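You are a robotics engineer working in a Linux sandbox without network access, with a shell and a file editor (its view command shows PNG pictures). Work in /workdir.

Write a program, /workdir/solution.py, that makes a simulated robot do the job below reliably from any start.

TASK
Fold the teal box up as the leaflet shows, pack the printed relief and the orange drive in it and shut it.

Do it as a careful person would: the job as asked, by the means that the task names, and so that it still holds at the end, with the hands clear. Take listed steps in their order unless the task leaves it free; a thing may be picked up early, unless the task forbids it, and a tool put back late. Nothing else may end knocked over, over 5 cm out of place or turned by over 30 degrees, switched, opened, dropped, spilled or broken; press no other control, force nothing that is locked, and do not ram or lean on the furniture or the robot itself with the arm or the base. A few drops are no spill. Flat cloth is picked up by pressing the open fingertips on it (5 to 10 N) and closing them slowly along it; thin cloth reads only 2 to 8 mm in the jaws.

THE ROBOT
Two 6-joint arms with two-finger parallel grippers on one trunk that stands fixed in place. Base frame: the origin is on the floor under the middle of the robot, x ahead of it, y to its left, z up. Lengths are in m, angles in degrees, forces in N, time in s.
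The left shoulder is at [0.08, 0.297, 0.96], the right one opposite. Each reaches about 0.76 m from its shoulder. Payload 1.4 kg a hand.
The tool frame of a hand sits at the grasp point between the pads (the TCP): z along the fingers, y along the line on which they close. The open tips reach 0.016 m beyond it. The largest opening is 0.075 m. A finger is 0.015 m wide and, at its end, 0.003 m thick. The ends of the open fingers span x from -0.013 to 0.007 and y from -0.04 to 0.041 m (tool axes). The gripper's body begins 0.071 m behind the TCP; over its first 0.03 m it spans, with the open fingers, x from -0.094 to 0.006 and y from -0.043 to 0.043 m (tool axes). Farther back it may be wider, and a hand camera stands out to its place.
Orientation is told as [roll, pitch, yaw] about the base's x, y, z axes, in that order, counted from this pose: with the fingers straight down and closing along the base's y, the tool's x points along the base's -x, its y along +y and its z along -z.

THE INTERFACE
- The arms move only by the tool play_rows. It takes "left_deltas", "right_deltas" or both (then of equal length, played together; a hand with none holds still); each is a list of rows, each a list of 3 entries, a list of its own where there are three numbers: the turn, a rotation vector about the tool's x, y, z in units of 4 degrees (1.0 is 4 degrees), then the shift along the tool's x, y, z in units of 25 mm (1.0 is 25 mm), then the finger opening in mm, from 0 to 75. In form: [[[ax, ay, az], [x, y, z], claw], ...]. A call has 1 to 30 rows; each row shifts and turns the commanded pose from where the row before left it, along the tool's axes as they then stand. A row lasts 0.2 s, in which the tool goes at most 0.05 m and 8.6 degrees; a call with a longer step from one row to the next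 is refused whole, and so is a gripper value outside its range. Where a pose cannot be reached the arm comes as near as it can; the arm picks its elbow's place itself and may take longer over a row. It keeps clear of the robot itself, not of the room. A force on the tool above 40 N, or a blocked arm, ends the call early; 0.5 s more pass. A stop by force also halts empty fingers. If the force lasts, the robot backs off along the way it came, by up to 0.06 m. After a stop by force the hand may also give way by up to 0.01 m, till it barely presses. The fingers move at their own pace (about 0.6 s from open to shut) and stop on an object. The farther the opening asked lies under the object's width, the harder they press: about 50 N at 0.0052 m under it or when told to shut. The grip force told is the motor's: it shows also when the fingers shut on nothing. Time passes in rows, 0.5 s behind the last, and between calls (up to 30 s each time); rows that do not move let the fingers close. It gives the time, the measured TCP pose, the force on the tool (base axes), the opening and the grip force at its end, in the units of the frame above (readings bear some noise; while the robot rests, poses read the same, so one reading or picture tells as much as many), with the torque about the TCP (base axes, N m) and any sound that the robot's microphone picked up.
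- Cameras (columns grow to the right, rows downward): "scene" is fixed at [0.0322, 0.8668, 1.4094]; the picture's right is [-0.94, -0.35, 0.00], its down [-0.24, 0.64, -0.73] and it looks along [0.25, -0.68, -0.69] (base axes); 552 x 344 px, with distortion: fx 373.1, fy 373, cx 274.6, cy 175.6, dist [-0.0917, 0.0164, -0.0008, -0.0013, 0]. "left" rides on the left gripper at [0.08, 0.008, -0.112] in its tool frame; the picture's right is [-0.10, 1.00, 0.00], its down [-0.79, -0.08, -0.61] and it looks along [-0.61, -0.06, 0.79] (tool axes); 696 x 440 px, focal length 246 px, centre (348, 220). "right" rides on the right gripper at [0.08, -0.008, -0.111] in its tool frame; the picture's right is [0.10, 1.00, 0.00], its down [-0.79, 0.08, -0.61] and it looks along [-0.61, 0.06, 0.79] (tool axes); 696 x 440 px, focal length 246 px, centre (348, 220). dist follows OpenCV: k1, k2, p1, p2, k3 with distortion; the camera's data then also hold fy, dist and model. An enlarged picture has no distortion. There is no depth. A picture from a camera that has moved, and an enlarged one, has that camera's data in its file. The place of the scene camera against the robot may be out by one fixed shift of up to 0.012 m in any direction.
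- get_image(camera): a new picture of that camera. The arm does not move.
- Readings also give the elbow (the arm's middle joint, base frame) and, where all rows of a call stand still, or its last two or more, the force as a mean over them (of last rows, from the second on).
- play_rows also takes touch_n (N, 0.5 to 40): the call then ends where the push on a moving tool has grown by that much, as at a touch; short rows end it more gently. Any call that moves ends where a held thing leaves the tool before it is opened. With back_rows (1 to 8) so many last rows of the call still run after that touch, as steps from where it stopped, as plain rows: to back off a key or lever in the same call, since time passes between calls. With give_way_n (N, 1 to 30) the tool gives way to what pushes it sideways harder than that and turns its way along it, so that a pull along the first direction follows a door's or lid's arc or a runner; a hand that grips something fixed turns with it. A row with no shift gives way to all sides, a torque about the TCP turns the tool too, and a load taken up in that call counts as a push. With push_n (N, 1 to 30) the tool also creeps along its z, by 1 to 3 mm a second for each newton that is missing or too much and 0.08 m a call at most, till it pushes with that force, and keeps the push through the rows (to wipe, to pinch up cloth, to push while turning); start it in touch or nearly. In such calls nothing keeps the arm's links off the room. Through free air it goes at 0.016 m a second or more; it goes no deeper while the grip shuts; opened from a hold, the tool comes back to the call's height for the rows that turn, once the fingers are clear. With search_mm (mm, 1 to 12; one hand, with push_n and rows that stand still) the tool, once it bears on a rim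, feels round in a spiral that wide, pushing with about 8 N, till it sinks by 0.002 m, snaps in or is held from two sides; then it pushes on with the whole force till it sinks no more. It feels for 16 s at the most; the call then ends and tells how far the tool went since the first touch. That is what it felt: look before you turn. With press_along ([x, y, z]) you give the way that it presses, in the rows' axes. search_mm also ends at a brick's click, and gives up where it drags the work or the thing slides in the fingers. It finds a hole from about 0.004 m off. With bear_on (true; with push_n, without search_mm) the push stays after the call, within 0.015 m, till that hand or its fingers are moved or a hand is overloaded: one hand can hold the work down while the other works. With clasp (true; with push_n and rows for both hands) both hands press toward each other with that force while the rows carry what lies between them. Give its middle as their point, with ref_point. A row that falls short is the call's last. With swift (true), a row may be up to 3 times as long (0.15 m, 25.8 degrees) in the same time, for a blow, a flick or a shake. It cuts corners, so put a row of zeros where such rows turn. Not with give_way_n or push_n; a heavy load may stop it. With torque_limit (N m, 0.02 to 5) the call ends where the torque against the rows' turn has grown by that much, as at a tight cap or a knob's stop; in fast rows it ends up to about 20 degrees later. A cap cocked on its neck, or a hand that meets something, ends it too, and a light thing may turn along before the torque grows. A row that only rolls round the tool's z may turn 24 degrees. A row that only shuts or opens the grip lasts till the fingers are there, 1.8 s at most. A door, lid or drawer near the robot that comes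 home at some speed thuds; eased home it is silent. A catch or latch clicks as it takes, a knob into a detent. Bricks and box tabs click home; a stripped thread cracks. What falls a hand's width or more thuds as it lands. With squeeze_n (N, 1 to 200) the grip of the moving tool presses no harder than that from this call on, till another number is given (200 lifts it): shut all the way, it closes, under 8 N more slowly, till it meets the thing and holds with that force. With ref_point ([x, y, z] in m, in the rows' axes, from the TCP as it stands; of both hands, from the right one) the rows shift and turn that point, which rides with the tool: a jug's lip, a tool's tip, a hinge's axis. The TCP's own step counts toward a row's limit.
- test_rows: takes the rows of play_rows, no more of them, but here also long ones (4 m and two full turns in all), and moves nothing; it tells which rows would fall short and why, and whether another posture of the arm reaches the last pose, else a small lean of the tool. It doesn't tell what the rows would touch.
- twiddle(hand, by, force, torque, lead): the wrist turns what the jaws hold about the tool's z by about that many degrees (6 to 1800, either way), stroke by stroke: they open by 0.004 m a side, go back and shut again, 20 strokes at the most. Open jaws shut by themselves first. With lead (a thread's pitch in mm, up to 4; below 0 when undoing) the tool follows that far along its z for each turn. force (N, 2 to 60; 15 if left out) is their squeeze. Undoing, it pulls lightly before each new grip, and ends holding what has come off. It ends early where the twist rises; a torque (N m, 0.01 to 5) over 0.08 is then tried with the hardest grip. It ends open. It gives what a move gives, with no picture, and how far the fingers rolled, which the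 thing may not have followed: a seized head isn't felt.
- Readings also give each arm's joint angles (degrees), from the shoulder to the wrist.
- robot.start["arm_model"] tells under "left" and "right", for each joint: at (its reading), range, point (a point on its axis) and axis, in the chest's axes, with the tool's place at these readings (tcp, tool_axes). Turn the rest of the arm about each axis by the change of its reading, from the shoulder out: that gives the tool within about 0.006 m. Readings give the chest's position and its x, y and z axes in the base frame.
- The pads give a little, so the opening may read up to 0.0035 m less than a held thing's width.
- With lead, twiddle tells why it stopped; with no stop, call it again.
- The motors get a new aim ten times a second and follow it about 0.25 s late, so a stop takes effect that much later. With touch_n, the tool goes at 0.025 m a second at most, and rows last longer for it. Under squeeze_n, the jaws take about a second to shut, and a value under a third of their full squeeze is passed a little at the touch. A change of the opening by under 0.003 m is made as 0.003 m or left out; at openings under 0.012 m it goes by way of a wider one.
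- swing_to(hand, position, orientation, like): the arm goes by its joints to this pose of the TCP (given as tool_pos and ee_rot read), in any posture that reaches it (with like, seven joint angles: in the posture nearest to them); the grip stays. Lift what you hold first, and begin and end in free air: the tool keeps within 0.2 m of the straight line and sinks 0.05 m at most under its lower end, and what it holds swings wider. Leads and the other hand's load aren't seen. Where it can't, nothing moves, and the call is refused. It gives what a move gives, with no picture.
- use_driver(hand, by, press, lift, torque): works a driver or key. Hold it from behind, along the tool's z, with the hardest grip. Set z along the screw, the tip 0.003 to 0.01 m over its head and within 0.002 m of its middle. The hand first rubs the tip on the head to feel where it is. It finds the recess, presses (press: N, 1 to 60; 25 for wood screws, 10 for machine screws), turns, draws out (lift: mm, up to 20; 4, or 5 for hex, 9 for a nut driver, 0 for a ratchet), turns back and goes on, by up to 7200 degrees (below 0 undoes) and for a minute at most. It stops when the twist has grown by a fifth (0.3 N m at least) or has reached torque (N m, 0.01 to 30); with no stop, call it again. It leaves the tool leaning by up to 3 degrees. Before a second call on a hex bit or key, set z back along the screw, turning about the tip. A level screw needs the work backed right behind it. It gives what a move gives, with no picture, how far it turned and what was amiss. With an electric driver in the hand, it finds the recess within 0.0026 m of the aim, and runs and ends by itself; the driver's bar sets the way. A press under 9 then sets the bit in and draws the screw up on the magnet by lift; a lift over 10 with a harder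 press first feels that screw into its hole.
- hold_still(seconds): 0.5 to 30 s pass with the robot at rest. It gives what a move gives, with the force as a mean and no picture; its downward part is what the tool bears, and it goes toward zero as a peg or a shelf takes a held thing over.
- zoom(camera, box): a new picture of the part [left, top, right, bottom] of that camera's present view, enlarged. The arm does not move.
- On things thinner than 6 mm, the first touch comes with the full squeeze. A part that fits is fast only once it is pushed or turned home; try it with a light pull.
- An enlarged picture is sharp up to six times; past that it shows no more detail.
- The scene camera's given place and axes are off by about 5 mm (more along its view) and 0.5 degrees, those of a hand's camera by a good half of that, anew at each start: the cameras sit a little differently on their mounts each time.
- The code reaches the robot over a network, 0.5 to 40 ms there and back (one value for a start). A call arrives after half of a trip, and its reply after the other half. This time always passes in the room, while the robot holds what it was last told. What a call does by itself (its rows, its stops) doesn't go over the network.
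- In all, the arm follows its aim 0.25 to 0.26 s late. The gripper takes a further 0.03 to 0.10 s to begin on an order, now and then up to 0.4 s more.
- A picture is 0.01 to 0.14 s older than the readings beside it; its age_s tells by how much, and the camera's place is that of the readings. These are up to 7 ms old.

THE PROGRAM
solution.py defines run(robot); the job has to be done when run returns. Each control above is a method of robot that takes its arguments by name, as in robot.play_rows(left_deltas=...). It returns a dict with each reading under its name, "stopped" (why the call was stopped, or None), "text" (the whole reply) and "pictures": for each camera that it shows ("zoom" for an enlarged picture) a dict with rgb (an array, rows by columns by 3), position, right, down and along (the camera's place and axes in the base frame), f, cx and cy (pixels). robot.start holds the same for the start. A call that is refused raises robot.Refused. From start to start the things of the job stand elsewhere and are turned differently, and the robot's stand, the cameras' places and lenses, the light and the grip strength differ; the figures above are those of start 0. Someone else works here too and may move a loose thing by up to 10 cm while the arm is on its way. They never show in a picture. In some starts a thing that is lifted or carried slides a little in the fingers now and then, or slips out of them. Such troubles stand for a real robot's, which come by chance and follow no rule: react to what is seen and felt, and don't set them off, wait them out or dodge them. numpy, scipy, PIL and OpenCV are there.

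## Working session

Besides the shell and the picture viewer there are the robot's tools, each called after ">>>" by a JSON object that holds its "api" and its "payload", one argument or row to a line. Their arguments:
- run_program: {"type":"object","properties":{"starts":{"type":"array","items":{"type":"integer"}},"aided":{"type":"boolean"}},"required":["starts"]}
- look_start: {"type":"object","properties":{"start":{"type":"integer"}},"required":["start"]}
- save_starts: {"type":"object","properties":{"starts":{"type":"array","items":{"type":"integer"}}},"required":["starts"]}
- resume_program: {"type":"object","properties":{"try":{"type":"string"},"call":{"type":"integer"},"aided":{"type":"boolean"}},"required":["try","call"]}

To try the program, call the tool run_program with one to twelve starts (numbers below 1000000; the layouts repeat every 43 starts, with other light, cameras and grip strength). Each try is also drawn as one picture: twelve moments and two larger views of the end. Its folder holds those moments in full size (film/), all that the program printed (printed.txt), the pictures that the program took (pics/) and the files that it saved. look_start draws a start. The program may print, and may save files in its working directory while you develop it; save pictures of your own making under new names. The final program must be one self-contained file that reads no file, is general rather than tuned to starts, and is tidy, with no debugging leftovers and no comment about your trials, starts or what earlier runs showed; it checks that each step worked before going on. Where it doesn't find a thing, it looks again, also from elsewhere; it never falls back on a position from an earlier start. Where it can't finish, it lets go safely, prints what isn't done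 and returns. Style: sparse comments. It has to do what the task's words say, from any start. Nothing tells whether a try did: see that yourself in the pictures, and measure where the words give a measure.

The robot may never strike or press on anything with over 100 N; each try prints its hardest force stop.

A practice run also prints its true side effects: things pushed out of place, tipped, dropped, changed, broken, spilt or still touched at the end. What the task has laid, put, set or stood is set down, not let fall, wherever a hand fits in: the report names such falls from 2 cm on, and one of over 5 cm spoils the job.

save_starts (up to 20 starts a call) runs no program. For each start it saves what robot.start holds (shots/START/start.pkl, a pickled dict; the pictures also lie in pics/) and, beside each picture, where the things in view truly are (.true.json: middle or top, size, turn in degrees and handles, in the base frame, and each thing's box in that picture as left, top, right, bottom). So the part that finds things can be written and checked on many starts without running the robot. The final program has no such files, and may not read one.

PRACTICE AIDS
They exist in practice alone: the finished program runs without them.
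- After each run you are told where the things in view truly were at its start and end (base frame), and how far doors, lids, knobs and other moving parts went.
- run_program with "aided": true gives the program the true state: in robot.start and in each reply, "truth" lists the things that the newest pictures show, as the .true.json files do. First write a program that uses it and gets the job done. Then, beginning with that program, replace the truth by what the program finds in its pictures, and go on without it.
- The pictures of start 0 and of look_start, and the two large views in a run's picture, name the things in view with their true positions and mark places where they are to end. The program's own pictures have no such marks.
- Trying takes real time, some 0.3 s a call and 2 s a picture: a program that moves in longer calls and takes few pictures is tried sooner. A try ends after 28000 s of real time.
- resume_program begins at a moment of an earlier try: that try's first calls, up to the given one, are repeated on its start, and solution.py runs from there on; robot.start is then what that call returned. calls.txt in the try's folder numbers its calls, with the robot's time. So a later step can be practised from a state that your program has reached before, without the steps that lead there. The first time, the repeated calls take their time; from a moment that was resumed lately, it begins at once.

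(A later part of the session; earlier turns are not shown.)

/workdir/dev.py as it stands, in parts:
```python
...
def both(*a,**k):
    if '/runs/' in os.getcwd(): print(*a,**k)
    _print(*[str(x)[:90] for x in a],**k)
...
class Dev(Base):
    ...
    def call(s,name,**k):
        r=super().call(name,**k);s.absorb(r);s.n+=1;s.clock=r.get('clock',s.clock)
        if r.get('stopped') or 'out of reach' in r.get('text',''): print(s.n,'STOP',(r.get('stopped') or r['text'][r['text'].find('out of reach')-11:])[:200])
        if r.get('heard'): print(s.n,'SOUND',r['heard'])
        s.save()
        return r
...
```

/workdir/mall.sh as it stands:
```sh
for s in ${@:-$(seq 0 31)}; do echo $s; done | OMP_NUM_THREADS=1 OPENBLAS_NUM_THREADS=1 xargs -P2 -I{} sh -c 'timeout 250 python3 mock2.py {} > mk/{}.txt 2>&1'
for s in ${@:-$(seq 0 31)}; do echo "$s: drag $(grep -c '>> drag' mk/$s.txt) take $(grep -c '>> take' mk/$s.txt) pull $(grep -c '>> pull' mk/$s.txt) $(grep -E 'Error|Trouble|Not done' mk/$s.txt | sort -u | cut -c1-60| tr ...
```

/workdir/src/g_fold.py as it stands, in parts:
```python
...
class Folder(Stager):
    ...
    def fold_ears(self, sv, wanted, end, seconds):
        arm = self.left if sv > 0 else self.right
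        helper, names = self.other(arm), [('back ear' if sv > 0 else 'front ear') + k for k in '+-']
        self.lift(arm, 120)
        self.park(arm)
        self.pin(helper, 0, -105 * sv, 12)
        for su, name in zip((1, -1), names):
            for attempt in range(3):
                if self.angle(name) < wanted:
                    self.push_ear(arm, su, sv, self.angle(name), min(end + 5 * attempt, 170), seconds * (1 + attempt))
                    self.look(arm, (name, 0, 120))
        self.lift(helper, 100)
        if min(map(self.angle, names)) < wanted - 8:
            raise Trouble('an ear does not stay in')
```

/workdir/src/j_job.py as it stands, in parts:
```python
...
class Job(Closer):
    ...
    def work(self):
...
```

```bash
cd /workdir; sed -i 's/self.pin(helper, 0, -105 \* sv, 12)/self.pin(helper, 0, -105 * sv, 12, 35, 10)/' src/g_fold.py; sh mall.sh 0 14 16 23 8 11; cat > st/limit.py <<'E'
import sys; sys.path.insert(0,'/workdir')
from dev import *
class Quit(Exception): pass
old=Dev.recover;count=[];call=Dev.call
def quit(s):
    count.append(1)
    if len(count)>4: raise Quit()
    old(s)
def timed(s,*a,**k):
    if s.clock>1900: raise Quit()
    return call(s,*a,**k)
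def run(robot):
    Dev.recover=quit;Dev.call=timed
    try: Dev(robot).work()
    except Quit: both('QUIT')
E
cp st/limit.py solution.py; grep -n "^def both" src/*.py dev.py
```

```text
0: drag 2 take 4 pull 0  time 657 pics 37 cpu 10 tuck apart 21 354 r 342 77 853
14: drag 2 take 3 pull 0  time 629 pics 37 cpu 10 tuck apart 21 337 r 342 95 853
16: drag 2 take 2 pull 0  time 607 pics 37 cpu 8 tuck apart 21 321 r 356 93 853
23: drag 2 take 2 pull 0  time 604 pics 37 cpu 8 tuck apart 21 321 r 352 77 853
8: drag 5 take 3 pull 0  time 685 pics 40 cpu 10 tuck apart 21 378 r 362 77 853
11: drag 1 take 2 pull 1  time 617 pics 36 cpu 10 tuck apart 21 326 r 362 77 853
src/b_vision.py:58:def both(half):
dev.py:13:def both(*a,**k):
```

>>> {"api": "run_program", "payload": {
  "starts": [7,0,24,18,20,4,11,14,16,23,8,10],
  "aided": true
}}

```text
start 7: the program ran to its end; ended at 902 s after 376 calls; force stops 0; side effects: none; picture: runs/105_start7/film.png
truly, at the start (base frame, m): teal box middle [0.464, 0.326, 0.741], turned 161.0 degrees; printed relief middle [0.418, -0.137, 0.752], turned -170.0 degrees; teal box inside top [0.464, 0.324, 0.743], turned 161.0 degrees; orange drive middle [0.6, -0.067, 0.749], turned 35.0 degrees; teal box right front ear middle [0.402, 0.464, 0.741], turned to -0.0 degrees (shut 90.0, open 0.0); teal box right side middle [0.367, 0.359, 0.741], turned to 0.0 degrees (shut 90.0, open 0.0); teal box inner wall middle [0.515, 0.475, 0.741], turned to 0.0 degrees (shut 90.0, open 0.0); teal box wall top middle [0.507, 0.452, 0.741], turned to 0.0 degrees (shut 90.0, open 0.0); teal box front wall middle [0.499, 0.429, 0.741], turned to -0.0 degrees (shut 90.0, open 0.0); teal box right back ear middle [0.332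, 0.257, 0.741], turned to 0.0 degrees (shut 90.0, open 0.0); teal box left front ear middle [0.597, 0.398, 0.741], turned to -0.0 degrees (shut 90.0, open 0.0)
truly, at the end (base frame, m): teal box middle [0.404, 0.13, 0.741], turned -6.0 degrees; printed relief middle [0.418, -0.137, 0.752], turned -170.0 degrees; teal box inside top [0.404, 0.132, 0.743], turned -6.0 degrees; orange drive middle [0.6, -0.067, 0.749], turned 35.0 degrees; teal box back wall middle [0.416, 0.238, 0.742], turned to 0.0 degrees (shut 90.0, open 0.0); teal box right side middle [0.506, 0.119, 0.742], turned to 0.2 degrees (shut 90.0, open 0.0); teal box left side middle [0.301, 0.142, 0.742], turned to 0.2 degrees (shut 90.0, open 0.0); teal box right back ear middle [0.518, 0.226, 0.742], turned to 0.5 degrees (shut 90.0, open 0.0); teal box left back ear middle [0.313, 0.249, 0.742], turned to 0.4 degrees (shut 90.0, open 0.0); teal box front wall middle [0.392, 0.023, 0.742], turned to 0.3 degrees (shut 90.0, open 0.0); teal box wall top middle [0.389, -0.002, 0.742], turned to -0.1 degrees (shut 90.0, open 0.0); teal box lid middle [0.427, 0.34, 0.742], turned to -0.0 degrees (shut 90.0, open 0.0); teal box inner wall middle [0.386, -0.026, 0.742], turned to -0.0 degrees (shut 90.0, open 0.0); teal box right lid wing middle [0.521, 0.333, 0.742], turned to 0.2 degrees (shut 90.0, open 0.0); teal box left lid wing middle [0.335, 0.353, 0.742], turned to -0.0 degrees (shut 90.0, open 0.0); teal box lid flap middle [0.438, 0.438, 0.742], turned to 0.5 degrees (shut 90.0, open 0.0)
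truly, parts that move: teal box right front ear turns from 90 (shut) to 0 (open) degrees: -0 at the start, -0 to 0.4 on the way, 0.4 at the end; teal box right side turns from 90 (shut) to 0 (open) degrees: 0 at the start, 0 to 1.6 on the way, 0.2 at the end; teal box inner wall turns from 90 (shut) to 0 (open) degrees: 0 at the start, 0 to 0 on the way, -0 at the end; teal box wall top turns from 90 (shut) to 0 (open) degrees: 0 at the start, -0.1 to 0 on the way, -0.1 at the end; teal box front wall turns from 90 (shut) to 0 (open) degrees: -0 at the start, -0.4 to 0.4 on the way, 0.3 at the end; teal box right back ear turns from 90 (shut) to 0 (open) degrees: 0 at the start, 0 to 0.6 on the way, 0.5 at the end; teal box left front ear turns from 90 (shut) to 0 (open) degrees: -0 at the start, -0 to 0.4 on the way, 0.4 at the end; teal box right lid wing turns from 90 (shut) to 0 (open) degrees: 0 at the start, 0 to 0.4 on the way, 0.2 at the end
Trouble: the side does not stay up
Trouble: the side does not stay up
Trouble: the side does not stay up
Trouble: the side does not stay up
Trouble: the side does not stay up
QUIT

start 0: the program ran to its end; ended at 1136 s after 713 calls; force stops 1, the hardest at 40 N; side effects: none; picture: runs/105_start0/film.png
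truly, at the start (base frame, m): teal box middle [0.308, 0.232, 0.741], turned 5.0 degrees; printed relief middle [0.247, -0.048, 0.752], turned -134.0 degrees; teal box inside top [0.308, 0.234, 0.743], turned 5.0 degrees; orange drive middle [0.475, -0.126, 0.749], turned -61.0 degrees; teal box right side middle [0.411, 0.242, 0.741], turned to 0.0 degrees (shut 90.0, open 0.0); teal box back wall middle [0.299, 0.34, 0.741], turned to -0.0 degrees (shut 90.0, open 0.0); teal box right back ear middle [0.401, 0.349, 0.741], turned to 0.0 degrees (shut 90.0, open 0.0); teal box front wall middle [0.318, 0.125, 0.741], turned to -0.0 degrees (shut 90.0, open 0.0); teal box right front ear middle [0.421, 0.132, 0.741], turned to -0.0 degrees (shut 90.0, open 0.0); teal box left side middle [0.205, 0.223, 0.741], turned to 0.0 degrees (shut 90.0, open 0.0); teal box wall top middle [0.32, 0.1, 0.741], turned to 0.0 degrees (shut 90.0, open 0.0); teal box inner wall middle [0.322, 0.075, 0.741], turned to 0.0 degrees (shut 90.0, open 0.0); teal box left back ear middle [0.196, 0.33, 0.741], turned to 0.0 degrees (shut 90.0, open 0.0); leaflet middle [0.589, 0.333, 0.873], turned -81.0 degrees; teal box left front ear middle [0.216, 0.113, 0.741], turned to -0.0 degrees (shut 90.0, open 0.0); teal box lid middle [0.289, 0.443, 0.741], turned to 0.0 degrees (shut 90.0, open 0.0)
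truly, at the end (base frame, m): teal box middle [0.332, 0.112, 0.741], turned -2.0 degrees; printed relief middle [0.366, 0.117, 0.755], turned 88.0 degrees; teal box inside top [0.332, 0.114, 0.743], turned -2.0 degrees; orange drive middle [0.301, 0.126, 0.752], turned -90.0 degrees; teal box left back ear middle [0.279, 0.198, 0.763], turned to 89.4 degrees (shut 90.0, open 0.0); teal box back wall middle [0.336, 0.2, 0.763], turned to 87.0 degrees (shut 90.0, open 0.0); teal box right back ear middle [0.393, 0.193, 0.763], turned to 89.3 degrees (shut 90.0, open 0.0); leaflet middle [0.592, 0.333, 0.873], turned -82.0 degrees; teal box lid middle [0.332, 0.119, 0.785], turned to 92.9 degrees (shut 90.0, open 0.0); teal box left lid wing middle [0.256, 0.12, 0.768], turned to 93.4 degrees (shut 90.0, open 0.0); teal box left side middle [0.251, 0.116, 0.763], turned to 90.8 degrees (shut 90.0, open 0.0); teal box right lid wing middle [0.409, 0.113, 0.768], turned to 89.2 degrees (shut 90.0, open 0.0); teal box right side middle [0.413, 0.109, 0.763], turned to 89.4 degrees (shut 90.0, open 0.0); teal box lid flap middle [0.329, 0.037, 0.768], turned to 85.1 degrees (shut 90.0, open 0.0); teal box wall top middle [0.328, 0.029, 0.784], turned to 92.7 degrees (shut 90.0, open 0.0); teal box left front ear middle [0.274, 0.031, 0.763], turned to 89.6 degrees (shut 90.0, open 0.0)
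truly, parts that move: teal box right side turns from 90 (shut) to 0 (open) degrees: 0 at the start, 0 to 145.3 on the way, 89.4 at the end; teal box back wall turns from 90 (shut) to 0 (open) degrees: -0 at the start, -3.3 to 90.6 on the way, 87 at the end; teal box right back ear turns from 90 (shut) to 0 (open) degrees: 0 at the start, -20.6 to 157.5 on the way, 89.3 at the end; teal box front wall turns from 90 (shut) to 0 (open) degrees: -0 at the start, -0.1 to 96.8 on the way, 89.4 at the end; teal box right front ear turns from 90 (shut) to 0 (open) degrees: -0 at the start, -20.2 to 147.9 on the way, 89.5 at the end; teal box left side turns from 90 (shut) to 0 (open) degrees: 0 at the start, 0 to 150.3 on the way, 90.8 at the end; teal box wall top turns from 90 (shut) to 0 (open) degrees: 0 at the start, 0 to 130.1 on the way, 92.7 at the end; teal box inner wall turns from 90 (shut) to 0 (open) degrees: 0 at the start, 0 to 108.2 on the way, 87.7 at the end
Trouble: a move was cut short: stopped in row 9 (left hand): the force on the tool passed its limit
The box is folded, packed and shut.

start 24: the program ran to its end; ended at 1207 s after 754 calls; force stops 0; side effects: none; picture: runs/105_start24/film.png
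truly, at the start (base frame, m): teal box middle [0.565, 0.22, 0.741], turned 43.0 degrees; printed relief middle [0.424, -0.19, 0.752], turned 96.0 degrees; teal box inside top [0.564, 0.221, 0.743], turned 43.0 degrees; orange drive middle [0.553, -0.088, 0.749], turned 99.0 degrees; teal box left back ear middle [0.417, 0.229, 0.741], turned to 0.0 degrees (shut 90.0, open 0.0); teal box left lid wing middle [0.351, 0.314, 0.741], turned to 0.0 degrees (shut 90.0, open 0.0); teal box left side middle [0.49, 0.15, 0.741], turned to 0.0 degrees (shut 90.0, open 0.0); teal box back wall middle [0.492, 0.299, 0.741], turned to -0.0 degrees (shut 90.0, open 0.0); teal box lid middle [0.422, 0.375, 0.741], turned to 0.0 degrees (shut 90.0, open 0.0); teal box lid flap middle [0.355, 0.447, 0.741], turned to 0.0 degrees (shut 90.0, open 0.0); teal box left front ear middle [0.565, 0.069, 0.741], turned to -0.0 degrees (shut 90.0, open 0.0); teal box right back ear middle [0.568, 0.369, 0.741], turned to 0.0 degrees (shut 90.0, open 0.0); teal box right lid wing middle [0.488, 0.441, 0.741], turned to 0.0 degrees (shut 90.0, open 0.0); teal box right side middle [0.641, 0.29, 0.741], turned to 0.0 degrees (shut 90.0, open 0.0); teal box front wall middle [0.639, 0.141, 0.741], turned to -0.0 degrees (shut 90.0, open 0.0); teal box wall top middle [0.656, 0.122, 0.741], turned to -0.0 degrees (shut 90.0, open 0.0)
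truly, at the end (base frame, m): teal box middle [0.395, 0.121, 0.741], turned 3.0 degrees; printed relief middle [0.427, 0.128, 0.755], turned 93.0 degrees; teal box inside top [0.394, 0.123, 0.743], turned 3.0 degrees; orange drive middle [0.359, 0.122, 0.752], turned 93.0 degrees; teal box left back ear middle [0.332, 0.201, 0.763], turned to 89.3 degrees (shut 90.0, open 0.0); teal box back wall middle [0.39, 0.208, 0.763], turned to 87.0 degrees (shut 90.0, open 0.0); teal box right back ear middle [0.447, 0.207, 0.763], turned to 89.3 degrees (shut 90.0, open 0.0); teal box lid middle [0.394, 0.128, 0.784], turned to 93.0 degrees (shut 90.0, open 0.0); teal box left lid wing middle [0.318, 0.121, 0.768], turned to 92.1 degrees (shut 90.0, open 0.0); teal box left side middle [0.313, 0.116, 0.763], turned to 89.1 degrees (shut 90.0, open 0.0); teal box right lid wing middle [0.47, 0.129, 0.768], turned to 92.4 degrees (shut 90.0, open 0.0); teal box right side middle [0.476, 0.125, 0.763], turned to 89.1 degrees (shut 90.0, open 0.0); teal box lid flap middle [0.399, 0.046, 0.767], turned to 86.4 degrees (shut 90.0, open 0.0); teal box wall top middle [0.399, 0.037, 0.785], turned to 90.3 degrees (shut 90.0, open 0.0); teal box left front ear middle [0.345, 0.034, 0.763], turned to 89.5 degrees (shut 90.0, open 0.0); teal box inner wall middle [0.399, 0.041, 0.763], turned to 88.7 degrees (shut 90.0, open 0.0)
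truly, parts that move: teal box left back ear turns from 90 (shut) to 0 (open) degrees: 0 at the start, -26.3 to 156.8 on the way, 89.3 at the end; teal box left lid wing turns from 90 (shut) to 0 (open) degrees: 0 at the start, 0 to 155.6 on the way, 92.1 at the end; teal box left side turns from 90 (shut) to 0 (open) degrees: 0 at the start, 0 to 147.3 on the way, 89.1 at the end; teal box back wall turns from 90 (shut) to 0 (open) degrees: -0 at the start, -0.3 to 90.6 on the way, 87 at the end; teal box lid turns from 90 (shut) to 0 (open) degrees: 0 at the start, -0.9 to 93 on the way, 93 at the end; teal box lid flap turns from 90 (shut) to 0 (open) degrees: 0 at the start, 0 to 102.4 on the way, 86.4 at the end; teal box left front ear turns from 90 (shut) to 0 (open) degrees: -0 at the start, -26.3 to 150.9 on the way, 89.5 at the end; teal box right back ear turns from 90 (shut) to 0 (open) degrees: 0 at the start, -24.8 to 159 on the way, 89.3 at the end
Trouble: a move was cut short: stopped in row 5 (right hand): the held thing left the tool; the com
The box is folded, packed and shut.

start 18: the program ran to its end; ended at 1827 s after 1217 calls; force stops 2, the hardest at 40 N; side effects: scan box lid is still touched; picture: runs/105_start18/film.png
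truly, at the start (base frame, m): teal box middle [0.468, 0.146, 0.741], turned 19.0 degrees; printed relief middle [0.338, -0.216, 0.752], turned 2.0 degrees; teal box inside top [0.468, 0.148, 0.743], turned 19.0 degrees; orange drive middle [0.648, -0.136, 0.749], turned -53.0 degrees; teal box lid flap middle [0.37, 0.44, 0.741], turned to 0.0 degrees (shut 90.0, open 0.0); teal box left lid wing middle [0.312, 0.319, 0.741], turned to 0.0 degrees (shut 90.0, open 0.0); teal box lid middle [0.401, 0.346, 0.741], turned to 0.0 degrees (shut 90.0, open 0.0); teal box right lid wing middle [0.489, 0.379, 0.741], turned to 0.0 degrees (shut 90.0, open 0.0); teal box left back ear middle [0.337, 0.215, 0.741], turned to 0.0 degrees (shut 90.0, open 0.0); teal box back wall middle [0.434, 0.249, 0.741], turned to -0.0 degrees (shut 90.0, open 0.0); teal box right back ear middle [0.532, 0.281, 0.741], turned to 0.0 degrees (shut 90.0, open 0.0); teal box left side middle [0.371, 0.113, 0.741], turned to 0.0 degrees (shut 90.0, open 0.0)
truly, at the end (base frame, m): teal box middle [0.379, 0.127, 0.742], turned -1.0 degrees; printed relief middle [0.338, -0.216, 0.752], turned 2.0 degrees; orange drive middle [0.648, -0.136, 0.749], turned -53.0 degrees; teal box left lid wing middle [0.288, 0.342, 0.746], turned to 16.5 degrees (shut 90.0, open 0.0); teal box lid middle [0.381, 0.339, 0.741], turned to 0.1 degrees (shut 90.0, open 0.0); teal box lid flap middle [0.382, 0.437, 0.742], turned to 0.3 degrees (shut 90.0, open 0.0); teal box back wall middle [0.38, 0.236, 0.742], turned to -0.1 degrees (shut 90.0, open 0.0); teal box left back ear middle [0.322, 0.21, 0.764], turned to 93.2 degrees (shut 90.0, open 0.0); teal box right lid wing middle [0.457, 0.341, 0.758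], turned to 95.4 degrees (shut 90.0, open 0.0); teal box right back ear middle [0.438, 0.212, 0.764], turned to 85.7 degrees (shut 90.0, open 0.0); teal box left side middle [0.297, 0.128, 0.763], turned to 87.1 degrees (shut 90.0, open 0.0); teal box right side middle [0.461, 0.126, 0.763], turned to 88.4 degrees (shut 90.0, open 0.0); teal box left front ear middle [0.323, 0.042, 0.764], turned to 85.4 degrees (shut 90.0, open 0.0); teal box inner wall middle [0.378, 0.039, 0.786], turned to 52.0 degrees (shut 90.0, open 0.0); teal box front wall middle [0.378, 0.028, 0.759], turned to 52.7 degrees (shut 90.0, open 0.0); teal box wall top middle [0.378, 0.016, 0.779], turned to 64.9 degrees (shut 90.0, open 0.0)
truly, parts that move: teal box lid flap turns from 90 (shut) to 0 (open) degrees: 0 at the start, 0 to 0.3 on the way, 0.3 at the end; teal box left lid wing turns from 90 (shut) to 0 (open) degrees: 0 at the start, 0 to 38.3 on the way, 16.5 at the end; teal box lid turns from 90 (shut) to 0 (open) degrees: 0 at the start, -0.4 to 1 on the way, 0.1 at the end; teal box right lid wing turns from 90 (shut) to 0 (open) degrees: 0 at the start, 0 to 160.6 on the way, 95.4 at the end; teal box left back ear turns from 90 (shut) to 0 (open) degrees: 0 at the start, -22.4 to 163.9 on the way, 93.2 at the end; teal box back wall turns from 90 (shut) to 0 (open) degrees: -0 at the start, -0.7 to 3.6 on the way, -0.1 at the end; teal box right back ear turns from 90 (shut) to 0 (open) degrees: 0 at the start, -29.8 to 151.2 on the way, 85.7 at the end; teal box left side turns from 90 (shut) to 0 (open) degrees: 0 at the start, 0 to 145.8 on the way, 87.1 at the end
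Trouble: the side does not stay up
Trouble: a move was cut short: stopped in row 1 (left hand): the force on the tool passed its limit
Trouble: the box has slid away
Trouble: the front wall does not stand up
Trouble: a move was cut short: stopped in row 1 (left hand): the force on the tool passed its limit
QUIT

start 20: the program ran to its end; ended at 1622 s after 1056 calls; force stops 0; side effects: scan box is still touched; scan box front is still touched; picture: runs/105_start20/film.png
truly, at the start (base frame, m): teal box middle [0.424, 0.122, 0.741], turned 11.0 degrees; printed relief middle [0.537, -0.167, 0.752], turned -105.0 degrees; teal box inside top [0.424, 0.124, 0.743], turned 11.0 degrees; orange drive middle [0.697, -0.128, 0.749], turned -67.0 degrees; teal box left side middle [0.322, 0.104, 0.741], turned to 0.0 degrees (shut 90.0, open 0.0); teal box left front ear middle [0.343, -0.005, 0.741], turned to -0.0 degrees (shut 90.0, open 0.0); teal box left back ear middle [0.303, 0.209, 0.741], turned to 0.0 degrees (shut 90.0, open 0.0); teal box front wall middle [0.444, 0.016, 0.741], turned to -0.0 degrees (shut 90.0, open 0.0); teal box back wall middle [0.404, 0.229, 0.741], turned to -0.0 degrees (shut 90.0, open 0.0); teal box wall top middle [0.448, -0.008, 0.741], turned to -0.0 degrees (shut 90.0, open 0.0); teal box inner wall middle [0.453, -0.033, 0.741], turned to 0.0 degrees (shut 90.0, open 0.0); teal box right side middle [0.525, 0.141, 0.741], turned to 0.0 degrees (shut 90.0, open 0.0); teal box left lid wing middle [0.293, 0.316, 0.741], turned to 0.0 degrees (shut 90.0, open 0.0); teal box right front ear middle [0.545, 0.033, 0.741], turned to -0.0 degrees (shut 90.0, open 0.0); teal box right back ear middle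 [0.505, 0.247, 0.741], turned to 0.0 degrees (shut 90.0, open 0.0); teal box lid middle [0.385, 0.33, 0.741], turned to 0.0 degrees (shut 90.0, open 0.0)
truly, at the end (base frame, m): teal box middle [0.471, 0.159, 0.748], turned -7.0 degrees; printed relief middle [0.537, -0.167, 0.752], turned -105.0 degrees; teal box inside top [0.472, 0.161, 0.749], turned -7.0 degrees; orange drive middle [0.697, -0.128, 0.749], turned -67.0 degrees; teal box wall top middle [0.461, 0.073, 0.8], turned to 10.9 degrees (shut 90.0, open 0.0); teal box inner wall middle [0.464, 0.095, 0.804], turned to 78.8 degrees (shut 90.0, open 0.0); teal box back wall middle [0.484, 0.266, 0.741], turned to 4.0 degrees (shut 90.0, open 0.0); teal box front wall middle [0.461, 0.073, 0.775], turned to 85.3 degrees (shut 90.0, open 0.0); teal box right back ear middle [0.539, 0.236, 0.764], turned to 90.5 degrees (shut 90.0, open 0.0); teal box left front ear middle [0.407, 0.084, 0.776], turned to 89.1 degrees (shut 90.0, open 0.0); teal box left back ear middle [0.424, 0.25, 0.764], turned to 88.8 degrees (shut 90.0, open 0.0); teal box right front ear middle [0.517, 0.071, 0.776], turned to 89.1 degrees (shut 90.0, open 0.0); teal box right side middle [0.554, 0.151, 0.769], turned to 87.1 degrees (shut 90.0, open 0.0); teal box left side middle [0.39, 0.17, 0.769], turned to 88.2 degrees (shut 90.0, open 0.0); teal box lid middle [0.496, 0.368, 0.741], turned to -0.0 degrees (shut 90.0, open 0.0); teal box right lid wing middle [0.59, 0.36, 0.742], turned to 0.4 degrees (shut 90.0, open 0.0)
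truly, parts that move: teal box left side turns from 90 (shut) to 0 (open) degrees: 0 at the start, 0 to 148.5 on the way, 88.2 at the end; teal box left front ear turns from 90 (shut) to 0 (open) degrees: -0 at the start, -28.3 to 149.6 on the way, 89.1 at the end; teal box left back ear turns from 90 (shut) to 0 (open) degrees: 0 at the start, -28.9 to 155.8 on the way, 88.8 at the end; teal box front wall turns from 90 (shut) to 0 (open) degrees: -0 at the start, -0.3 to 103.4 on the way, 85.3 at the end; teal box back wall turns from 90 (shut) to 0 (open) degrees: -0 at the start, -4.6 to 4 on the way, 4 at the end; teal box wall top turns from 90 (shut) to 0 (open) degrees: -0 at the start, -27.4 to 122.4 on the way, 10.9 at the end; teal box inner wall turns from 90 (shut) to 0 (open) degrees: 0 at the start, -0.2 to 144.2 on the way, 78.8 at the end; teal box right side turns from 90 (shut) to 0 (open) degrees: 0 at the start, 0 to 146.9 on the way, 87.1 at the end
Trouble: the side does not stay up
Trouble: an ear does not stay in
Trouble: the front wall does not stand up
Trouble: the box is not where it was expected
While looking for the box: the box is not where it was expected
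Trouble: the front wall does not stand up
QUIT

start 4: the program ran to its end; ended at 1902 s after 1197 calls; force stops 2, the hardest at 40 N; side effects: none; picture: runs/105_start4/film.png
truly, at the start (base frame, m): teal box middle [0.47, 0.23, 0.741], turned 17.0 degrees; printed relief middle [0.402, -0.025, 0.752], turned -34.0 degrees; teal box inside top [0.469, 0.232, 0.743], turned 17.0 degrees; orange drive middle [0.564, -0.242, 0.749], turned 40.0 degrees; teal box left side middle [0.371, 0.201, 0.741], turned to 0.0 degrees (shut 90.0, open 0.0); teal box left front ear middle [0.402, 0.095, 0.741], turned to -0.0 degrees (shut 90.0, open 0.0); teal box left back ear middle [0.34, 0.304, 0.741], turned to 0.0 degrees (shut 90.0, open 0.0); teal box front wall middle [0.5, 0.126, 0.741], turned to -0.0 degrees (shut 90.0, open 0.0); teal box wall top middle [0.508, 0.102, 0.741], turned to 0.0 degrees (shut 90.0, open 0.0); teal box inner wall middle [0.515, 0.079, 0.741], turned to 0.0 degrees (shut 90.0, open 0.0); teal box back wall middle [0.439, 0.334, 0.741], turned to -0.0 degrees (shut 90.0, open 0.0); teal box left lid wing middle [0.319, 0.409, 0.741], turned to 0.0 degrees (shut 90.0, open 0.0); teal box right side middle [0.568, 0.259, 0.741], turned to 0.0 degrees (shut 90.0, open 0.0); teal box lid middle [0.409, 0.432, 0.741], turned to 0.0 degrees (shut 90.0, open 0.0); teal box right front ear middle [0.6, 0.154, 0.741], turned to -0.0 degrees (shut 90.0, open 0.0); teal box right back ear middle [0.537, 0.362, 0.741], turned to 0.0 degrees (shut 90.0, open 0.0)
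truly, at the end (base frame, m): teal box middle [0.421, 0.14, 0.742], turned -6.0 degrees; printed relief middle [0.404, -0.2, 0.752], turned -90.0 degrees; teal box inside top [0.421, 0.141, 0.743], turned -6.0 degrees; orange drive middle [0.564, -0.242, 0.749], turned 40.0 degrees; teal box inner wall middle [0.404, -0.017, 0.743], turned to -0.2 degrees (shut 90.0, open 0.0); teal box wall top middle [0.406, 0.007, 0.742], turned to 4.0 degrees (shut 90.0, open 0.0); teal box front wall middle [0.409, 0.032, 0.742], turned to -0.0 degrees (shut 90.0, open 0.0); teal box left front ear middle [0.356, 0.058, 0.765], turned to 80.2 degrees (shut 90.0, open 0.0); teal box right front ear middle [0.468, 0.047, 0.766], turned to 82.8 degrees (shut 90.0, open 0.0); teal box left side middle [0.339, 0.149, 0.763], turned to 86.3 degrees (shut 90.0, open 0.0); teal box right side middle [0.504, 0.13, 0.763], turned to 83.6 degrees (shut 90.0, open 0.0); teal box left back ear middle [0.371, 0.225, 0.764], turned to 98.4 degrees (shut 90.0, open 0.0); teal box right back ear middle [0.49, 0.216, 0.765], turned to 89.0 degrees (shut 90.0, open 0.0); teal box back wall middle [0.433, 0.247, 0.742], turned to -0.0 degrees (shut 90.0, open 0.0); teal box lid middle [0.444, 0.35, 0.741], turned to 0.0 degrees (shut 90.0, open 0.0); teal box left lid wing middle [0.352, 0.363, 0.742], turned to 0.1 degrees (shut 90.0, open 0.0)
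truly, parts that move: teal box left side turns from 90 (shut) to 0 (open) degrees: 0 at the start, 0 to 148 on the way, 86.3 at the end; teal box left front ear turns from 90 (shut) to 0 (open) degrees: -0 at the start, -27.8 to 141.5 on the way, 80.2 at the end; teal box left back ear turns from 90 (shut) to 0 (open) degrees: 0 at the start, -27.8 to 165.2 on the way, 98.4 at the end; teal box front wall turns from 90 (shut) to 0 (open) degrees: -0 at the start, -0.1 to 0.9 on the way, -0 at the end; teal box wall top turns from 90 (shut) to 0 (open) degrees: 0 at the start, -0.2 to 18.4 on the way, 4 at the end; teal box inner wall turns from 90 (shut) to 0 (open) degrees: 0 at the start, -0.2 to 13.4 on the way, -0.2 at the end; teal box back wall turns from 90 (shut) to 0 (open) degrees: -0 at the start, -1 to 3.8 on the way, -0 at the end; teal box left lid wing turns from 90 (shut) to 0 (open) degrees: 0 at the start, 0 to 0.1 on the way, 0.1 at the end
Trouble: a move was cut short: stopped in row 9 (left hand): the force on the tool passed its limit
Trouble: the side does not stay up
Trouble: a move was cut short: stopped in row 3 (left hand): the force on the tool passed its limit
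Trouble: the box has slid away
QUIT

start 11: the program ran to its end; ended at 1902 s after 1247 calls; force stops 0; side effects: scan box is still touched; scan box right side is still touched; picture: runs/105_start11/film.png
truly, at the start (base frame, m): teal box middle [0.446, 0.188, 0.741], turned 3.0 degrees; printed relief middle [0.534, -0.144, 0.752], turned -110.0 degrees; teal box inside top [0.446, 0.19, 0.743], turned 3.0 degrees; orange drive middle [0.668, -0.03, 0.749], turned 137.0 degrees; teal box left back ear middle [0.339, 0.291, 0.741], turned to 0.0 degrees (shut 90.0, open 0.0); teal box left side middle [0.343, 0.183, 0.741], turned to 0.0 degrees (shut 90.0, open 0.0); teal box back wall middle [0.442, 0.296, 0.741], turned to -0.0 degrees (shut 90.0, open 0.0); teal box left lid wing middle [0.343, 0.398, 0.741], turned to 0.0 degrees (shut 90.0, open 0.0); teal box left front ear middle [0.348, 0.073, 0.741], turned to -0.0 degrees (shut 90.0, open 0.0); teal box lid middle [0.437, 0.399, 0.741], turned to 0.0 degrees (shut 90.0, open 0.0); teal box front wall middle [0.451, 0.08, 0.741], turned to -0.0 degrees (shut 90.0, open 0.0); teal box wall top middle [0.452, 0.055, 0.741], turned to -0.0 degrees (shut 90.0, open 0.0); teal box right back ear middle [0.544, 0.3, 0.741], turned to 0.0 degrees (shut 90.0, open 0.0); teal box right side middle [0.549, 0.193, 0.741], turned to 0.0 degrees (shut 90.0, open 0.0); teal box inner wall middle [0.453, 0.031, 0.741], turned to 0.0 degrees (shut 90.0, open 0.0); teal box right lid wing middle [0.53, 0.406, 0.741], turned to 0.0 degrees (shut 90.0, open 0.0)
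truly, at the end (base frame, m): teal box middle [0.407, 0.127, 0.741], turned 8.0 degrees; printed relief middle [0.534, -0.144, 0.752], turned -110.0 degrees; teal box inside top [0.406, 0.129, 0.743], turned 8.0 degrees; orange drive middle [0.668, -0.03, 0.749], turned 137.0 degrees; teal box right side middle [0.494, 0.139, 0.762], turned to 73.1 degrees (shut 90.0, open 0.0); teal box right back ear middle [0.479, 0.246, 0.762], turned to 0.1 degrees (shut 90.0, open 0.0); teal box back wall middle [0.392, 0.235, 0.742], turned to 0.2 degrees (shut 90.0, open 0.0); teal box front wall middle [0.421, 0.02, 0.742], turned to 0.6 degrees (shut 90.0, open 0.0); teal box left side middle [0.304, 0.113, 0.742], turned to 0.1 degrees (shut 90.0, open 0.0); teal box wall top middle [0.425, -0.005, 0.742], turned to -0.1 degrees (shut 90.0, open 0.0); teal box right lid wing middle [0.47, 0.352, 0.742], turned to 0.6 degrees (shut 90.0, open 0.0); teal box left back ear middle [0.29, 0.22, 0.742], turned to 0.1 degrees (shut 90.0, open 0.0); teal box lid middle [0.378, 0.337, 0.742], turned to -0.2 degrees (shut 90.0, open 0.0); teal box inner wall middle [0.428, -0.029, 0.742], turned to -0.1 degrees (shut 90.0, open 0.0); teal box left front ear middle [0.32, 0.004, 0.742], turned to 0.3 degrees (shut 90.0, open 0.0); teal box left lid wing middle [0.285, 0.327, 0.742], turned to 0.0 degrees (shut 90.0, open 0.0)
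truly, parts that move: teal box left back ear turns from 90 (shut) to 0 (open) degrees: 0 at the start, 0 to 0.1 on the way, 0.1 at the end; teal box left side turns from 90 (shut) to 0 (open) degrees: 0 at the start, 0 to 0.2 on the way, 0.1 at the end; teal box back wall turns from 90 (shut) to 0 (open) degrees: -0 at the start, -0 to 3.7 on the way, 0.2 at the end; teal box left lid wing turns from 90 (shut) to 0 (open) degrees: 0 at the start, 0 to 0.1 on the way, 0 at the end; teal box left front ear turns from 90 (shut) to 0 (open) degrees: -0 at the start, -0 to 0.4 on the way, 0.3 at the end; teal box lid turns from 90 (shut) to 0 (open) degrees: 0 at the start, -0.3 to 0.9 on the way, -0.2 at the end; teal box front wall turns from 90 (shut) to 0 (open) degrees: -0 at the start, -0 to 0.8 on the way, 0.6 at the end; teal box wall top turns from 90 (shut) to 0 (open) degrees: -0 at the start, -0.1 to -0 on the way, -0.1 at the end
Trouble: the side does not stay up
Trouble: the side does not stay up
Trouble: the side does not stay up
Trouble: the side does not stay up
QUIT

start 14: the program ran to its end; ended at 1902 s after 1212 calls; force stops 0; side effects: scan box lid is still touched; picture: runs/105_start14/film.png
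truly, at the start (base frame, m): teal box middle [0.354, 0.146, 0.741], turned 3.0 degrees; printed relief middle [0.278, -0.127, 0.752], turned 162.0 degrees; teal box inside top [0.354, 0.148, 0.743], turned 3.0 degrees; orange drive middle [0.431, -0.222, 0.749], turned -103.0 degrees; teal box left side middle [0.251, 0.141, 0.741], turned to 0.0 degrees (shut 90.0, open 0.0); teal box left back ear middle [0.246, 0.249, 0.741], turned to 0.0 degrees (shut 90.0, open 0.0); teal box back wall middle [0.349, 0.254, 0.741], turned to -0.0 degrees (shut 90.0, open 0.0); teal box left front ear middle [0.256, 0.031, 0.741], turned to -0.0 degrees (shut 90.0, open 0.0); teal box front wall middle [0.359, 0.038, 0.741], turned to -0.0 degrees (shut 90.0, open 0.0); teal box wall top middle [0.36, 0.013, 0.741], turned to 0.0 degrees (shut 90.0, open 0.0); teal box right side middle [0.457, 0.151, 0.741], turned to 0.0 degrees (shut 90.0, open 0.0); teal box inner wall middle [0.361, -0.012, 0.741], turned to 0.0 degrees (shut 90.0, open 0.0); teal box right back ear middle [0.452, 0.258, 0.741], turned to 0.0 degrees (shut 90.0, open 0.0); teal box left lid wing middle [0.251, 0.356, 0.741], turned to 0.0 degrees (shut 90.0, open 0.0); teal box lid middle [0.344, 0.357, 0.741], turned to 0.0 degrees (shut 90.0, open 0.0); teal box right front ear middle [0.462, 0.04, 0.741], turned to -0.0 degrees (shut 90.0, open 0.0)
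truly, at the end (base frame, m): teal box middle [0.4, 0.152, 0.742], turned 1.0 degrees; printed relief middle [0.278, -0.127, 0.752], turned 162.0 degrees; teal box inside top [0.4, 0.153, 0.743], turned 1.0 degrees; orange drive middle [0.431, -0.222, 0.749], turned -103.0 degrees; teal box left lid wing middle [0.301, 0.364, 0.742], turned to 0.8 degrees (shut 90.0, open 0.0); teal box lid middle [0.395, 0.363, 0.741], turned to 0.1 degrees (shut 90.0, open 0.0); teal box lid flap middle [0.392, 0.461, 0.742], turned to 1.1 degrees (shut 90.0, open 0.0); teal box left back ear middle [0.34, 0.233, 0.763], turned to 92.2 degrees (shut 90.0, open 0.0); teal box back wall middle [0.397, 0.26, 0.741], turned to -0.1 degrees (shut 90.0, open 0.0); teal box right lid wing middle [0.472, 0.368, 0.758], turned to 90.4 degrees (shut 90.0, open 0.0); teal box left side middle [0.318, 0.15, 0.763], turned to 88.7 degrees (shut 90.0, open 0.0); teal box right side middle [0.482, 0.154, 0.763], turned to 88.6 degrees (shut 90.0, open 0.0); teal box inner wall middle [0.402, 0.072, 0.764], turned to 96.8 degrees (shut 90.0, open 0.0); teal box wall top middle [0.402, 0.068, 0.785], turned to 82.2 degrees (shut 90.0, open 0.0); leaflet middle [0.623, 0.152, 0.873], turned -90.0 degrees
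truly, parts that move: teal box left side turns from 90 (shut) to 0 (open) degrees: 0 at the start, 0 to 145.2 on the way, 88.7 at the end; teal box left back ear turns from 90 (shut) to 0 (open) degrees: 0 at the start, -20.4 to 160.8 on the way, 92.2 at the end; teal box back wall turns from 90 (shut) to 0 (open) degrees: -0 at the start, -0.9 to 3.4 on the way, -0.1 at the end; teal box left front ear turns from 90 (shut) to 0 (open) degrees: -0 at the start, -20 to 151 on the way, 89.5 at the end; teal box front wall turns from 90 (shut) to 0 (open) degrees: -0 at the start, -0.1 to 98.4 on the way, 89.4 at the end; teal box wall top turns from 90 (shut) to 0 (open) degrees: 0 at the start, -0.1 to 138.4 on the way, 82.2 at the end; teal box right side turns from 90 (shut) to 0 (open) degrees: 0 at the start, 0 to 141.5 on the way, 88.6 at the end; teal box inner wall turns from 90 (shut) to 0 (open) degrees: 0 at the start, -0.2 to 106.2 on the way, 96.8 at the end
Trouble: the box has slid away
Trouble: the box has slid away
QUIT

start 16: the program ran to its end; ended at 1901 s after 1190 calls; force stops 0; side effects: none; picture: runs/105_start16/film.png
truly, at the start (base frame, m): teal box middle [0.327, 0.151, 0.741], turned -6.0 degrees; printed relief middle [0.245, -0.175, 0.752], turned 93.0 degrees; teal box inside top [0.327, 0.152, 0.743], turned -6.0 degrees; orange drive middle [0.416, -0.299, 0.749], turned -59.0 degrees; teal box front wall middle [0.316, 0.043, 0.741], turned to -0.0 degrees (shut 90.0, open 0.0); teal box wall top middle [0.313, 0.018, 0.741], turned to 0.0 degrees (shut 90.0, open 0.0); teal box inner wall middle [0.311, -0.006, 0.741], turned to 0.0 degrees (shut 90.0, open 0.0); teal box right side middle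 [0.429, 0.14, 0.741], turned to 0.0 degrees (shut 90.0, open 0.0); teal box right front ear middle [0.418, 0.03, 0.741], turned to -0.0 degrees (shut 90.0, open 0.0); teal box left side middle [0.224, 0.161, 0.741], turned to 0.0 degrees (shut 90.0, open 0.0); teal box left front ear middle [0.213, 0.051, 0.741], turned to -0.0 degrees (shut 90.0, open 0.0); teal box back wall middle [0.338, 0.258, 0.741], turned to -0.0 degrees (shut 90.0, open 0.0); teal box right back ear middle [0.44, 0.247, 0.741], turned to 0.0 degrees (shut 90.0, open 0.0); teal box left back ear middle [0.235, 0.268, 0.741], turned to 0.0 degrees (shut 90.0, open 0.0); leaflet middle [0.585, 0.092, 0.873], turned -93.0 degrees; teal box lid middle [0.348, 0.361, 0.741], turned to 0.0 degrees (shut 90.0, open 0.0)
truly, at the end (base frame, m): teal box middle [0.38, 0.157, 0.741], turned 1.0 degrees; printed relief middle [0.245, -0.175, 0.752], turned 93.0 degrees; teal box inside top [0.38, 0.159, 0.743], turned 1.0 degrees; orange drive middle [0.416, -0.299, 0.749], turned -59.0 degrees; teal box lid middle [0.376, 0.369, 0.741], turned to -0.0 degrees (shut 90.0, open 0.0); teal box right lid wing middle [0.452, 0.373, 0.758], turned to 95.2 degrees (shut 90.0, open 0.0); teal box left lid wing middle [0.299, 0.37, 0.758], turned to 88.9 degrees (shut 90.0, open 0.0); teal box lid flap middle [0.375, 0.464, 0.751], turned to 34.9 degrees (shut 90.0, open 0.0); teal box back wall middle [0.378, 0.266, 0.741], turned to -0.0 degrees (shut 90.0, open 0.0); teal box right back ear middle [0.436, 0.242, 0.763], turned to 88.5 degrees (shut 90.0, open 0.0); teal box left back ear middle [0.321, 0.24, 0.763], turned to 90.2 degrees (shut 90.0, open 0.0); teal box right side middle [0.462, 0.159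, 0.763], turned to 88.7 degrees (shut 90.0, open 0.0); teal box left side middle [0.298, 0.156, 0.763], turned to 88.7 degrees (shut 90.0, open 0.0); teal box wall top middle [0.381, 0.074, 0.785], turned to 82.5 degrees (shut 90.0, open 0.0); teal box inner wall middle [0.381, 0.078, 0.764], turned to 96.5 degrees (shut 90.0, open 0.0); teal box right front ear middle [0.436, 0.075, 0.764], turned to 89.5 degrees (shut 90.0, open 0.0)
truly, parts that move: teal box front wall turns from 90 (shut) to 0 (open) degrees: -0 at the start, -0.1 to 99.6 on the way, 89.4 at the end; teal box wall top turns from 90 (shut) to 0 (open) degrees: 0 at the start, -0.1 to 140.8 on the way, 82.5 at the end; teal box inner wall turns from 90 (shut) to 0 (open) degrees: 0 at the start, -0.8 to 109.3 on the way, 96.5 at the end; teal box right side turns from 90 (shut) to 0 (open) degrees: 0 at the start, 0 to 143.9 on the way, 88.7 at the end; teal box right front ear turns from 90 (shut) to 0 (open) degrees: -0 at the start, -17 to 148 on the way, 89.5 at the end; teal box left side turns from 90 (shut) to 0 (open) degrees: 0 at the start, 0 to 139.3 on the way, 88.7 at the end; teal box left front ear turns from 90 (shut) to 0 (open) degrees: -0 at the start, -7.9 to 144.7 on the way, 89.5 at the end; teal box back wall turns from 90 (shut) to 0 (open) degrees: -0 at the start, -0.4 to 1.7 on the way, -0 at the end
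Trouble: the side does not stay up
Trouble: the front wall does not stand up
QUIT

start 23: the program ran to its end; ended at 1699 s after 1140 calls; force stops 0; side effects: none; picture: runs/105_start23/film.png
truly, at the start (base frame, m): teal box middle [0.327, 0.09, 0.741], turned -14.0 degrees; printed relief middle [0.517, -0.281, 0.752], turned 133.0 degrees; teal box inside top [0.327, 0.092, 0.743], turned -14.0 degrees; orange drive middle [0.383, -0.344, 0.749], turned -137.0 degrees; teal box back wall middle [0.354, 0.195, 0.741], turned to -0.0 degrees (shut 90.0, open 0.0); teal box left side middle [0.227, 0.116, 0.741], turned to 0.0 degrees (shut 90.0, open 0.0); teal box right side middle [0.427, 0.065, 0.741], turned to 0.0 degrees (shut 90.0, open 0.0); teal box front wall middle [0.3, -0.015, 0.741], turned to -0.0 degrees (shut 90.0, open 0.0); teal box left back ear middle [0.254, 0.22, 0.741], turned to 0.0 degrees (shut 90.0, open 0.0); teal box right back ear middle [0.453, 0.169, 0.741], turned to 0.0 degrees (shut 90.0, open 0.0); teal box wall top middle [0.294, -0.039, 0.741], turned to -0.0 degrees (shut 90.0, open 0.0); teal box left front ear middle [0.2, 0.009, 0.741], turned to -0.0 degrees (shut 90.0, open 0.0); teal box right front ear middle [0.4, -0.042, 0.741], turned to -0.0 degrees (shut 90.0, open 0.0); teal box inner wall middle [0.288, -0.062, 0.741], turned to 0.0 degrees (shut 90.0, open 0.0); teal box lid middle [0.379, 0.295, 0.741], turned to 0.0 degrees (shut 90.0, open 0.0); teal box left lid wing middle [0.289, 0.321, 0.741], turned to 0.0 degrees (shut 90.0, open 0.0)
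truly, at the end (base frame, m): teal box middle [0.435, 0.132, 0.741], turned 6.0 degrees; printed relief middle [0.517, -0.281, 0.752], turned 133.0 degrees; teal box inside top [0.435, 0.133, 0.743], turned 6.0 degrees; orange drive middle [0.383, -0.344, 0.749], turned -137.0 degrees; teal box right side middle [0.532, 0.142, 0.757], turned to 44.6 degrees (shut 90.0, open 0.0); teal box back wall middle [0.424, 0.239, 0.742], turned to 0.1 degrees (shut 90.0, open 0.0); teal box right back ear middle [0.52, 0.249, 0.757], turned to 0.5 degrees (shut 90.0, open 0.0); teal box left side middle [0.333, 0.121, 0.742], turned to 0.1 degrees (shut 90.0, open 0.0); teal box front wall middle [0.446, 0.024, 0.742], turned to 0.8 degrees (shut 90.0, open 0.0); teal box left back ear middle [0.322, 0.228, 0.742], turned to 0.2 degrees (shut 90.0, open 0.0); teal box right front ear middle [0.543, 0.032, 0.757], turned to 0.3 degrees (shut 90.0, open 0.0); teal box wall top middle [0.449, -0.001, 0.742], turned to -0.1 degrees (shut 90.0, open 0.0); teal box left front ear middle [0.344, 0.011, 0.742], turned to 0.4 degrees (shut 90.0, open 0.0); teal box lid middle [0.413, 0.342, 0.742], turned to -0.1 degrees (shut 90.0, open 0.0); teal box inner wall middle [0.452, -0.025, 0.742], turned to -0.1 degrees (shut 90.0, open 0.0); teal box right lid wing middle [0.506, 0.355, 0.742], turned to 0.4 degrees (shut 90.0, open 0.0)
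truly, parts that move: teal box back wall turns from 90 (shut) to 0 (open) degrees: -0 at the start, -0.1 to 3.4 on the way, 0.1 at the end; teal box left side turns from 90 (shut) to 0 (open) degrees: 0 at the start, 0 to 0.3 on the way, 0.1 at the end; teal box right side turns from 90 (shut) to 0 (open) degrees: 0 at the start, 0 to 87.8 on the way, 44.6 at the end; teal box front wall turns from 90 (shut) to 0 (open) degrees: -0 at the start, -0 to 0.8 on the way, 0.8 at the end; teal box left back ear turns from 90 (shut) to 0 (open) degrees: 0 at the start, 0 to 0.2 on the way, 0.2 at the end; teal box right back ear turns from 90 (shut) to 0 (open) degrees: 0 at the start, 0 to 0.5 on the way, 0.5 at the end; teal box wall top turns from 90 (shut) to 0 (open) degrees: -0 at the start, -0.1 to -0 on the way, -0.1 at the end; teal box left front ear turns from 90 (shut) to 0 (open) degrees: -0 at the start, -0 to 0.6 on the way, 0.4 at the end
Trouble: the side does not stay up
Trouble: the box has slid away
Trouble: the box has slid away
Trouble: the box has slid away
Trouble: the side does not stay up
QUIT

start 8: the program ran to its end; ended at 1146 s after 757 calls; force stops 1, the hardest at 40 N; side effects: scan box is still touched; scan box front is still touched; picture: runs/105_start8/film.png
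truly, at the start (base frame, m): teal box middle [0.437, 0.235, 0.741], turned 157.0 degrees; printed relief middle [0.442, -0.136, 0.752], turned -97.0 degrees; teal box inside top [0.437, 0.233, 0.743], turned 157.0 degrees; orange drive middle [0.559, -0.097, 0.749], turned 84.0 degrees; teal box right side middle [0.342, 0.274, 0.741], turned to 0.0 degrees (shut 90.0, open 0.0); teal box right back ear middle [0.301, 0.175, 0.741], turned to 0.0 degrees (shut 90.0, open 0.0); teal box back wall middle [0.396, 0.135, 0.741], turned to -0.0 degrees (shut 90.0, open 0.0); teal box right front ear middle [0.385, 0.376, 0.741], turned to -0.0 degrees (shut 90.0, open 0.0); teal box front wall middle [0.479, 0.335, 0.741], turned to -0.0 degrees (shut 90.0, open 0.0); teal box wall top middle [0.488, 0.357, 0.741], turned to 0.0 degrees (shut 90.0, open 0.0); teal box left side middle [0.532, 0.195, 0.741], turned to 0.0 degrees (shut 90.0, open 0.0); teal box right lid wing middle [0.268, 0.073, 0.741], turned to 0.0 degrees (shut 90.0, open 0.0); teal box left back ear middle [0.491, 0.096, 0.741], turned to 0.0 degrees (shut 90.0, open 0.0); teal box lid middle [0.356, 0.04, 0.741], turned to 0.0 degrees (shut 90.0, open 0.0); teal box inner wall middle [0.498, 0.38, 0.741], turned to 0.0 degrees (shut 90.0, open 0.0); teal box left front ear middle [0.575, 0.297, 0.741], turned to -0.0 degrees (shut 90.0, open 0.0)
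truly, at the end (base frame, m): teal box middle [0.418, 0.183, 0.746], turned -7.0 degrees; printed relief middle [0.394, -0.201, 0.752], turned -90.0 degrees; teal box inside top [0.418, 0.185, 0.748], turned -7.0 degrees; orange drive middle [0.559, -0.097, 0.749], turned 84.0 degrees; teal box inner wall middle [0.41, 0.119, 0.812], turned to 48.8 degrees (shut 90.0, open 0.0); teal box wall top middle [0.407, 0.101, 0.798], turned to 4.8 degrees (shut 90.0, open 0.0); teal box back wall middle [0.432, 0.29, 0.741], turned to 3.4 degrees (shut 90.0, open 0.0); teal box front wall middle [0.407, 0.099, 0.773], turned to 90.9 degrees (shut 90.0, open 0.0); teal box left back ear middle [0.366, 0.273, 0.769], turned to 94.4 degrees (shut 90.0, open 0.0); teal box right front ear middle [0.468, 0.095, 0.779], turned to 91.5 degrees (shut 90.0, open 0.0); teal box right back ear middle [0.492, 0.259, 0.769], turned to 89.7 degrees (shut 90.0, open 0.0); teal box left front ear middle [0.347, 0.111, 0.779], turned to 91.5 degrees (shut 90.0, open 0.0); teal box left side middle [0.332, 0.195, 0.767], turned to 74.3 degrees (shut 90.0, open 0.0); teal box right side middle [0.505, 0.173, 0.767], turned to 74.3 degrees (shut 90.0, open 0.0); teal box lid middle [0.446, 0.392, 0.741], turned to -0.1 degrees (shut 90.0, open 0.0); teal box left lid wing middle [0.353, 0.407, 0.742], turned to 0.4 degrees (shut 90.0, open 0.0)
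truly, parts that move: teal box right side turns from 90 (shut) to 0 (open) degrees: 0 at the start, 0 to 141 on the way, 74.3 at the end; teal box right back ear turns from 90 (shut) to 0 (open) degrees: 0 at the start, -10.3 to 157.4 on the way, 89.7 at the end; teal box back wall turns from 90 (shut) to 0 (open) degrees: -0 at the start, -5.9 to 4.3 on the way, 3.4 at the end; teal box right front ear turns from 90 (shut) to 0 (open) degrees: -0 at the start, -10 to 145.1 on the way, 91.5 at the end; teal box front wall turns from 90 (shut) to 0 (open) degrees: -0 at the start, -0.4 to 100.4 on the way, 90.9 at the end; teal box wall top turns from 90 (shut) to 0 (open) degrees: 0 at the start, -2.7 to 21.3 on the way, 4.8 at the end; teal box left side turns from 90 (shut) to 0 (open) degrees: 0 at the start, 0 to 149 on the way, 74.3 at the end; teal box right lid wing turns from 90 (shut) to 0 (open) degrees: 0 at the start, 0 to 0.4 on the way, 0.3 at the end
Trouble: a move was cut short: stopped in row 9 (left hand): the force on the tool passed its limit
Trouble: the front wall does not stand up
Trouble: the front wall does not stand up
Trouble: the box is not where it was expected
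Trouble: the front wall does not stand up
QUIT

start 10: the program ran to its end; ended at 1901 s after 1274 calls; force stops 1, the hardest at 40 N; side effects: scan box is still touched; scan box right side is still touched; picture: runs/105_start10/film.png
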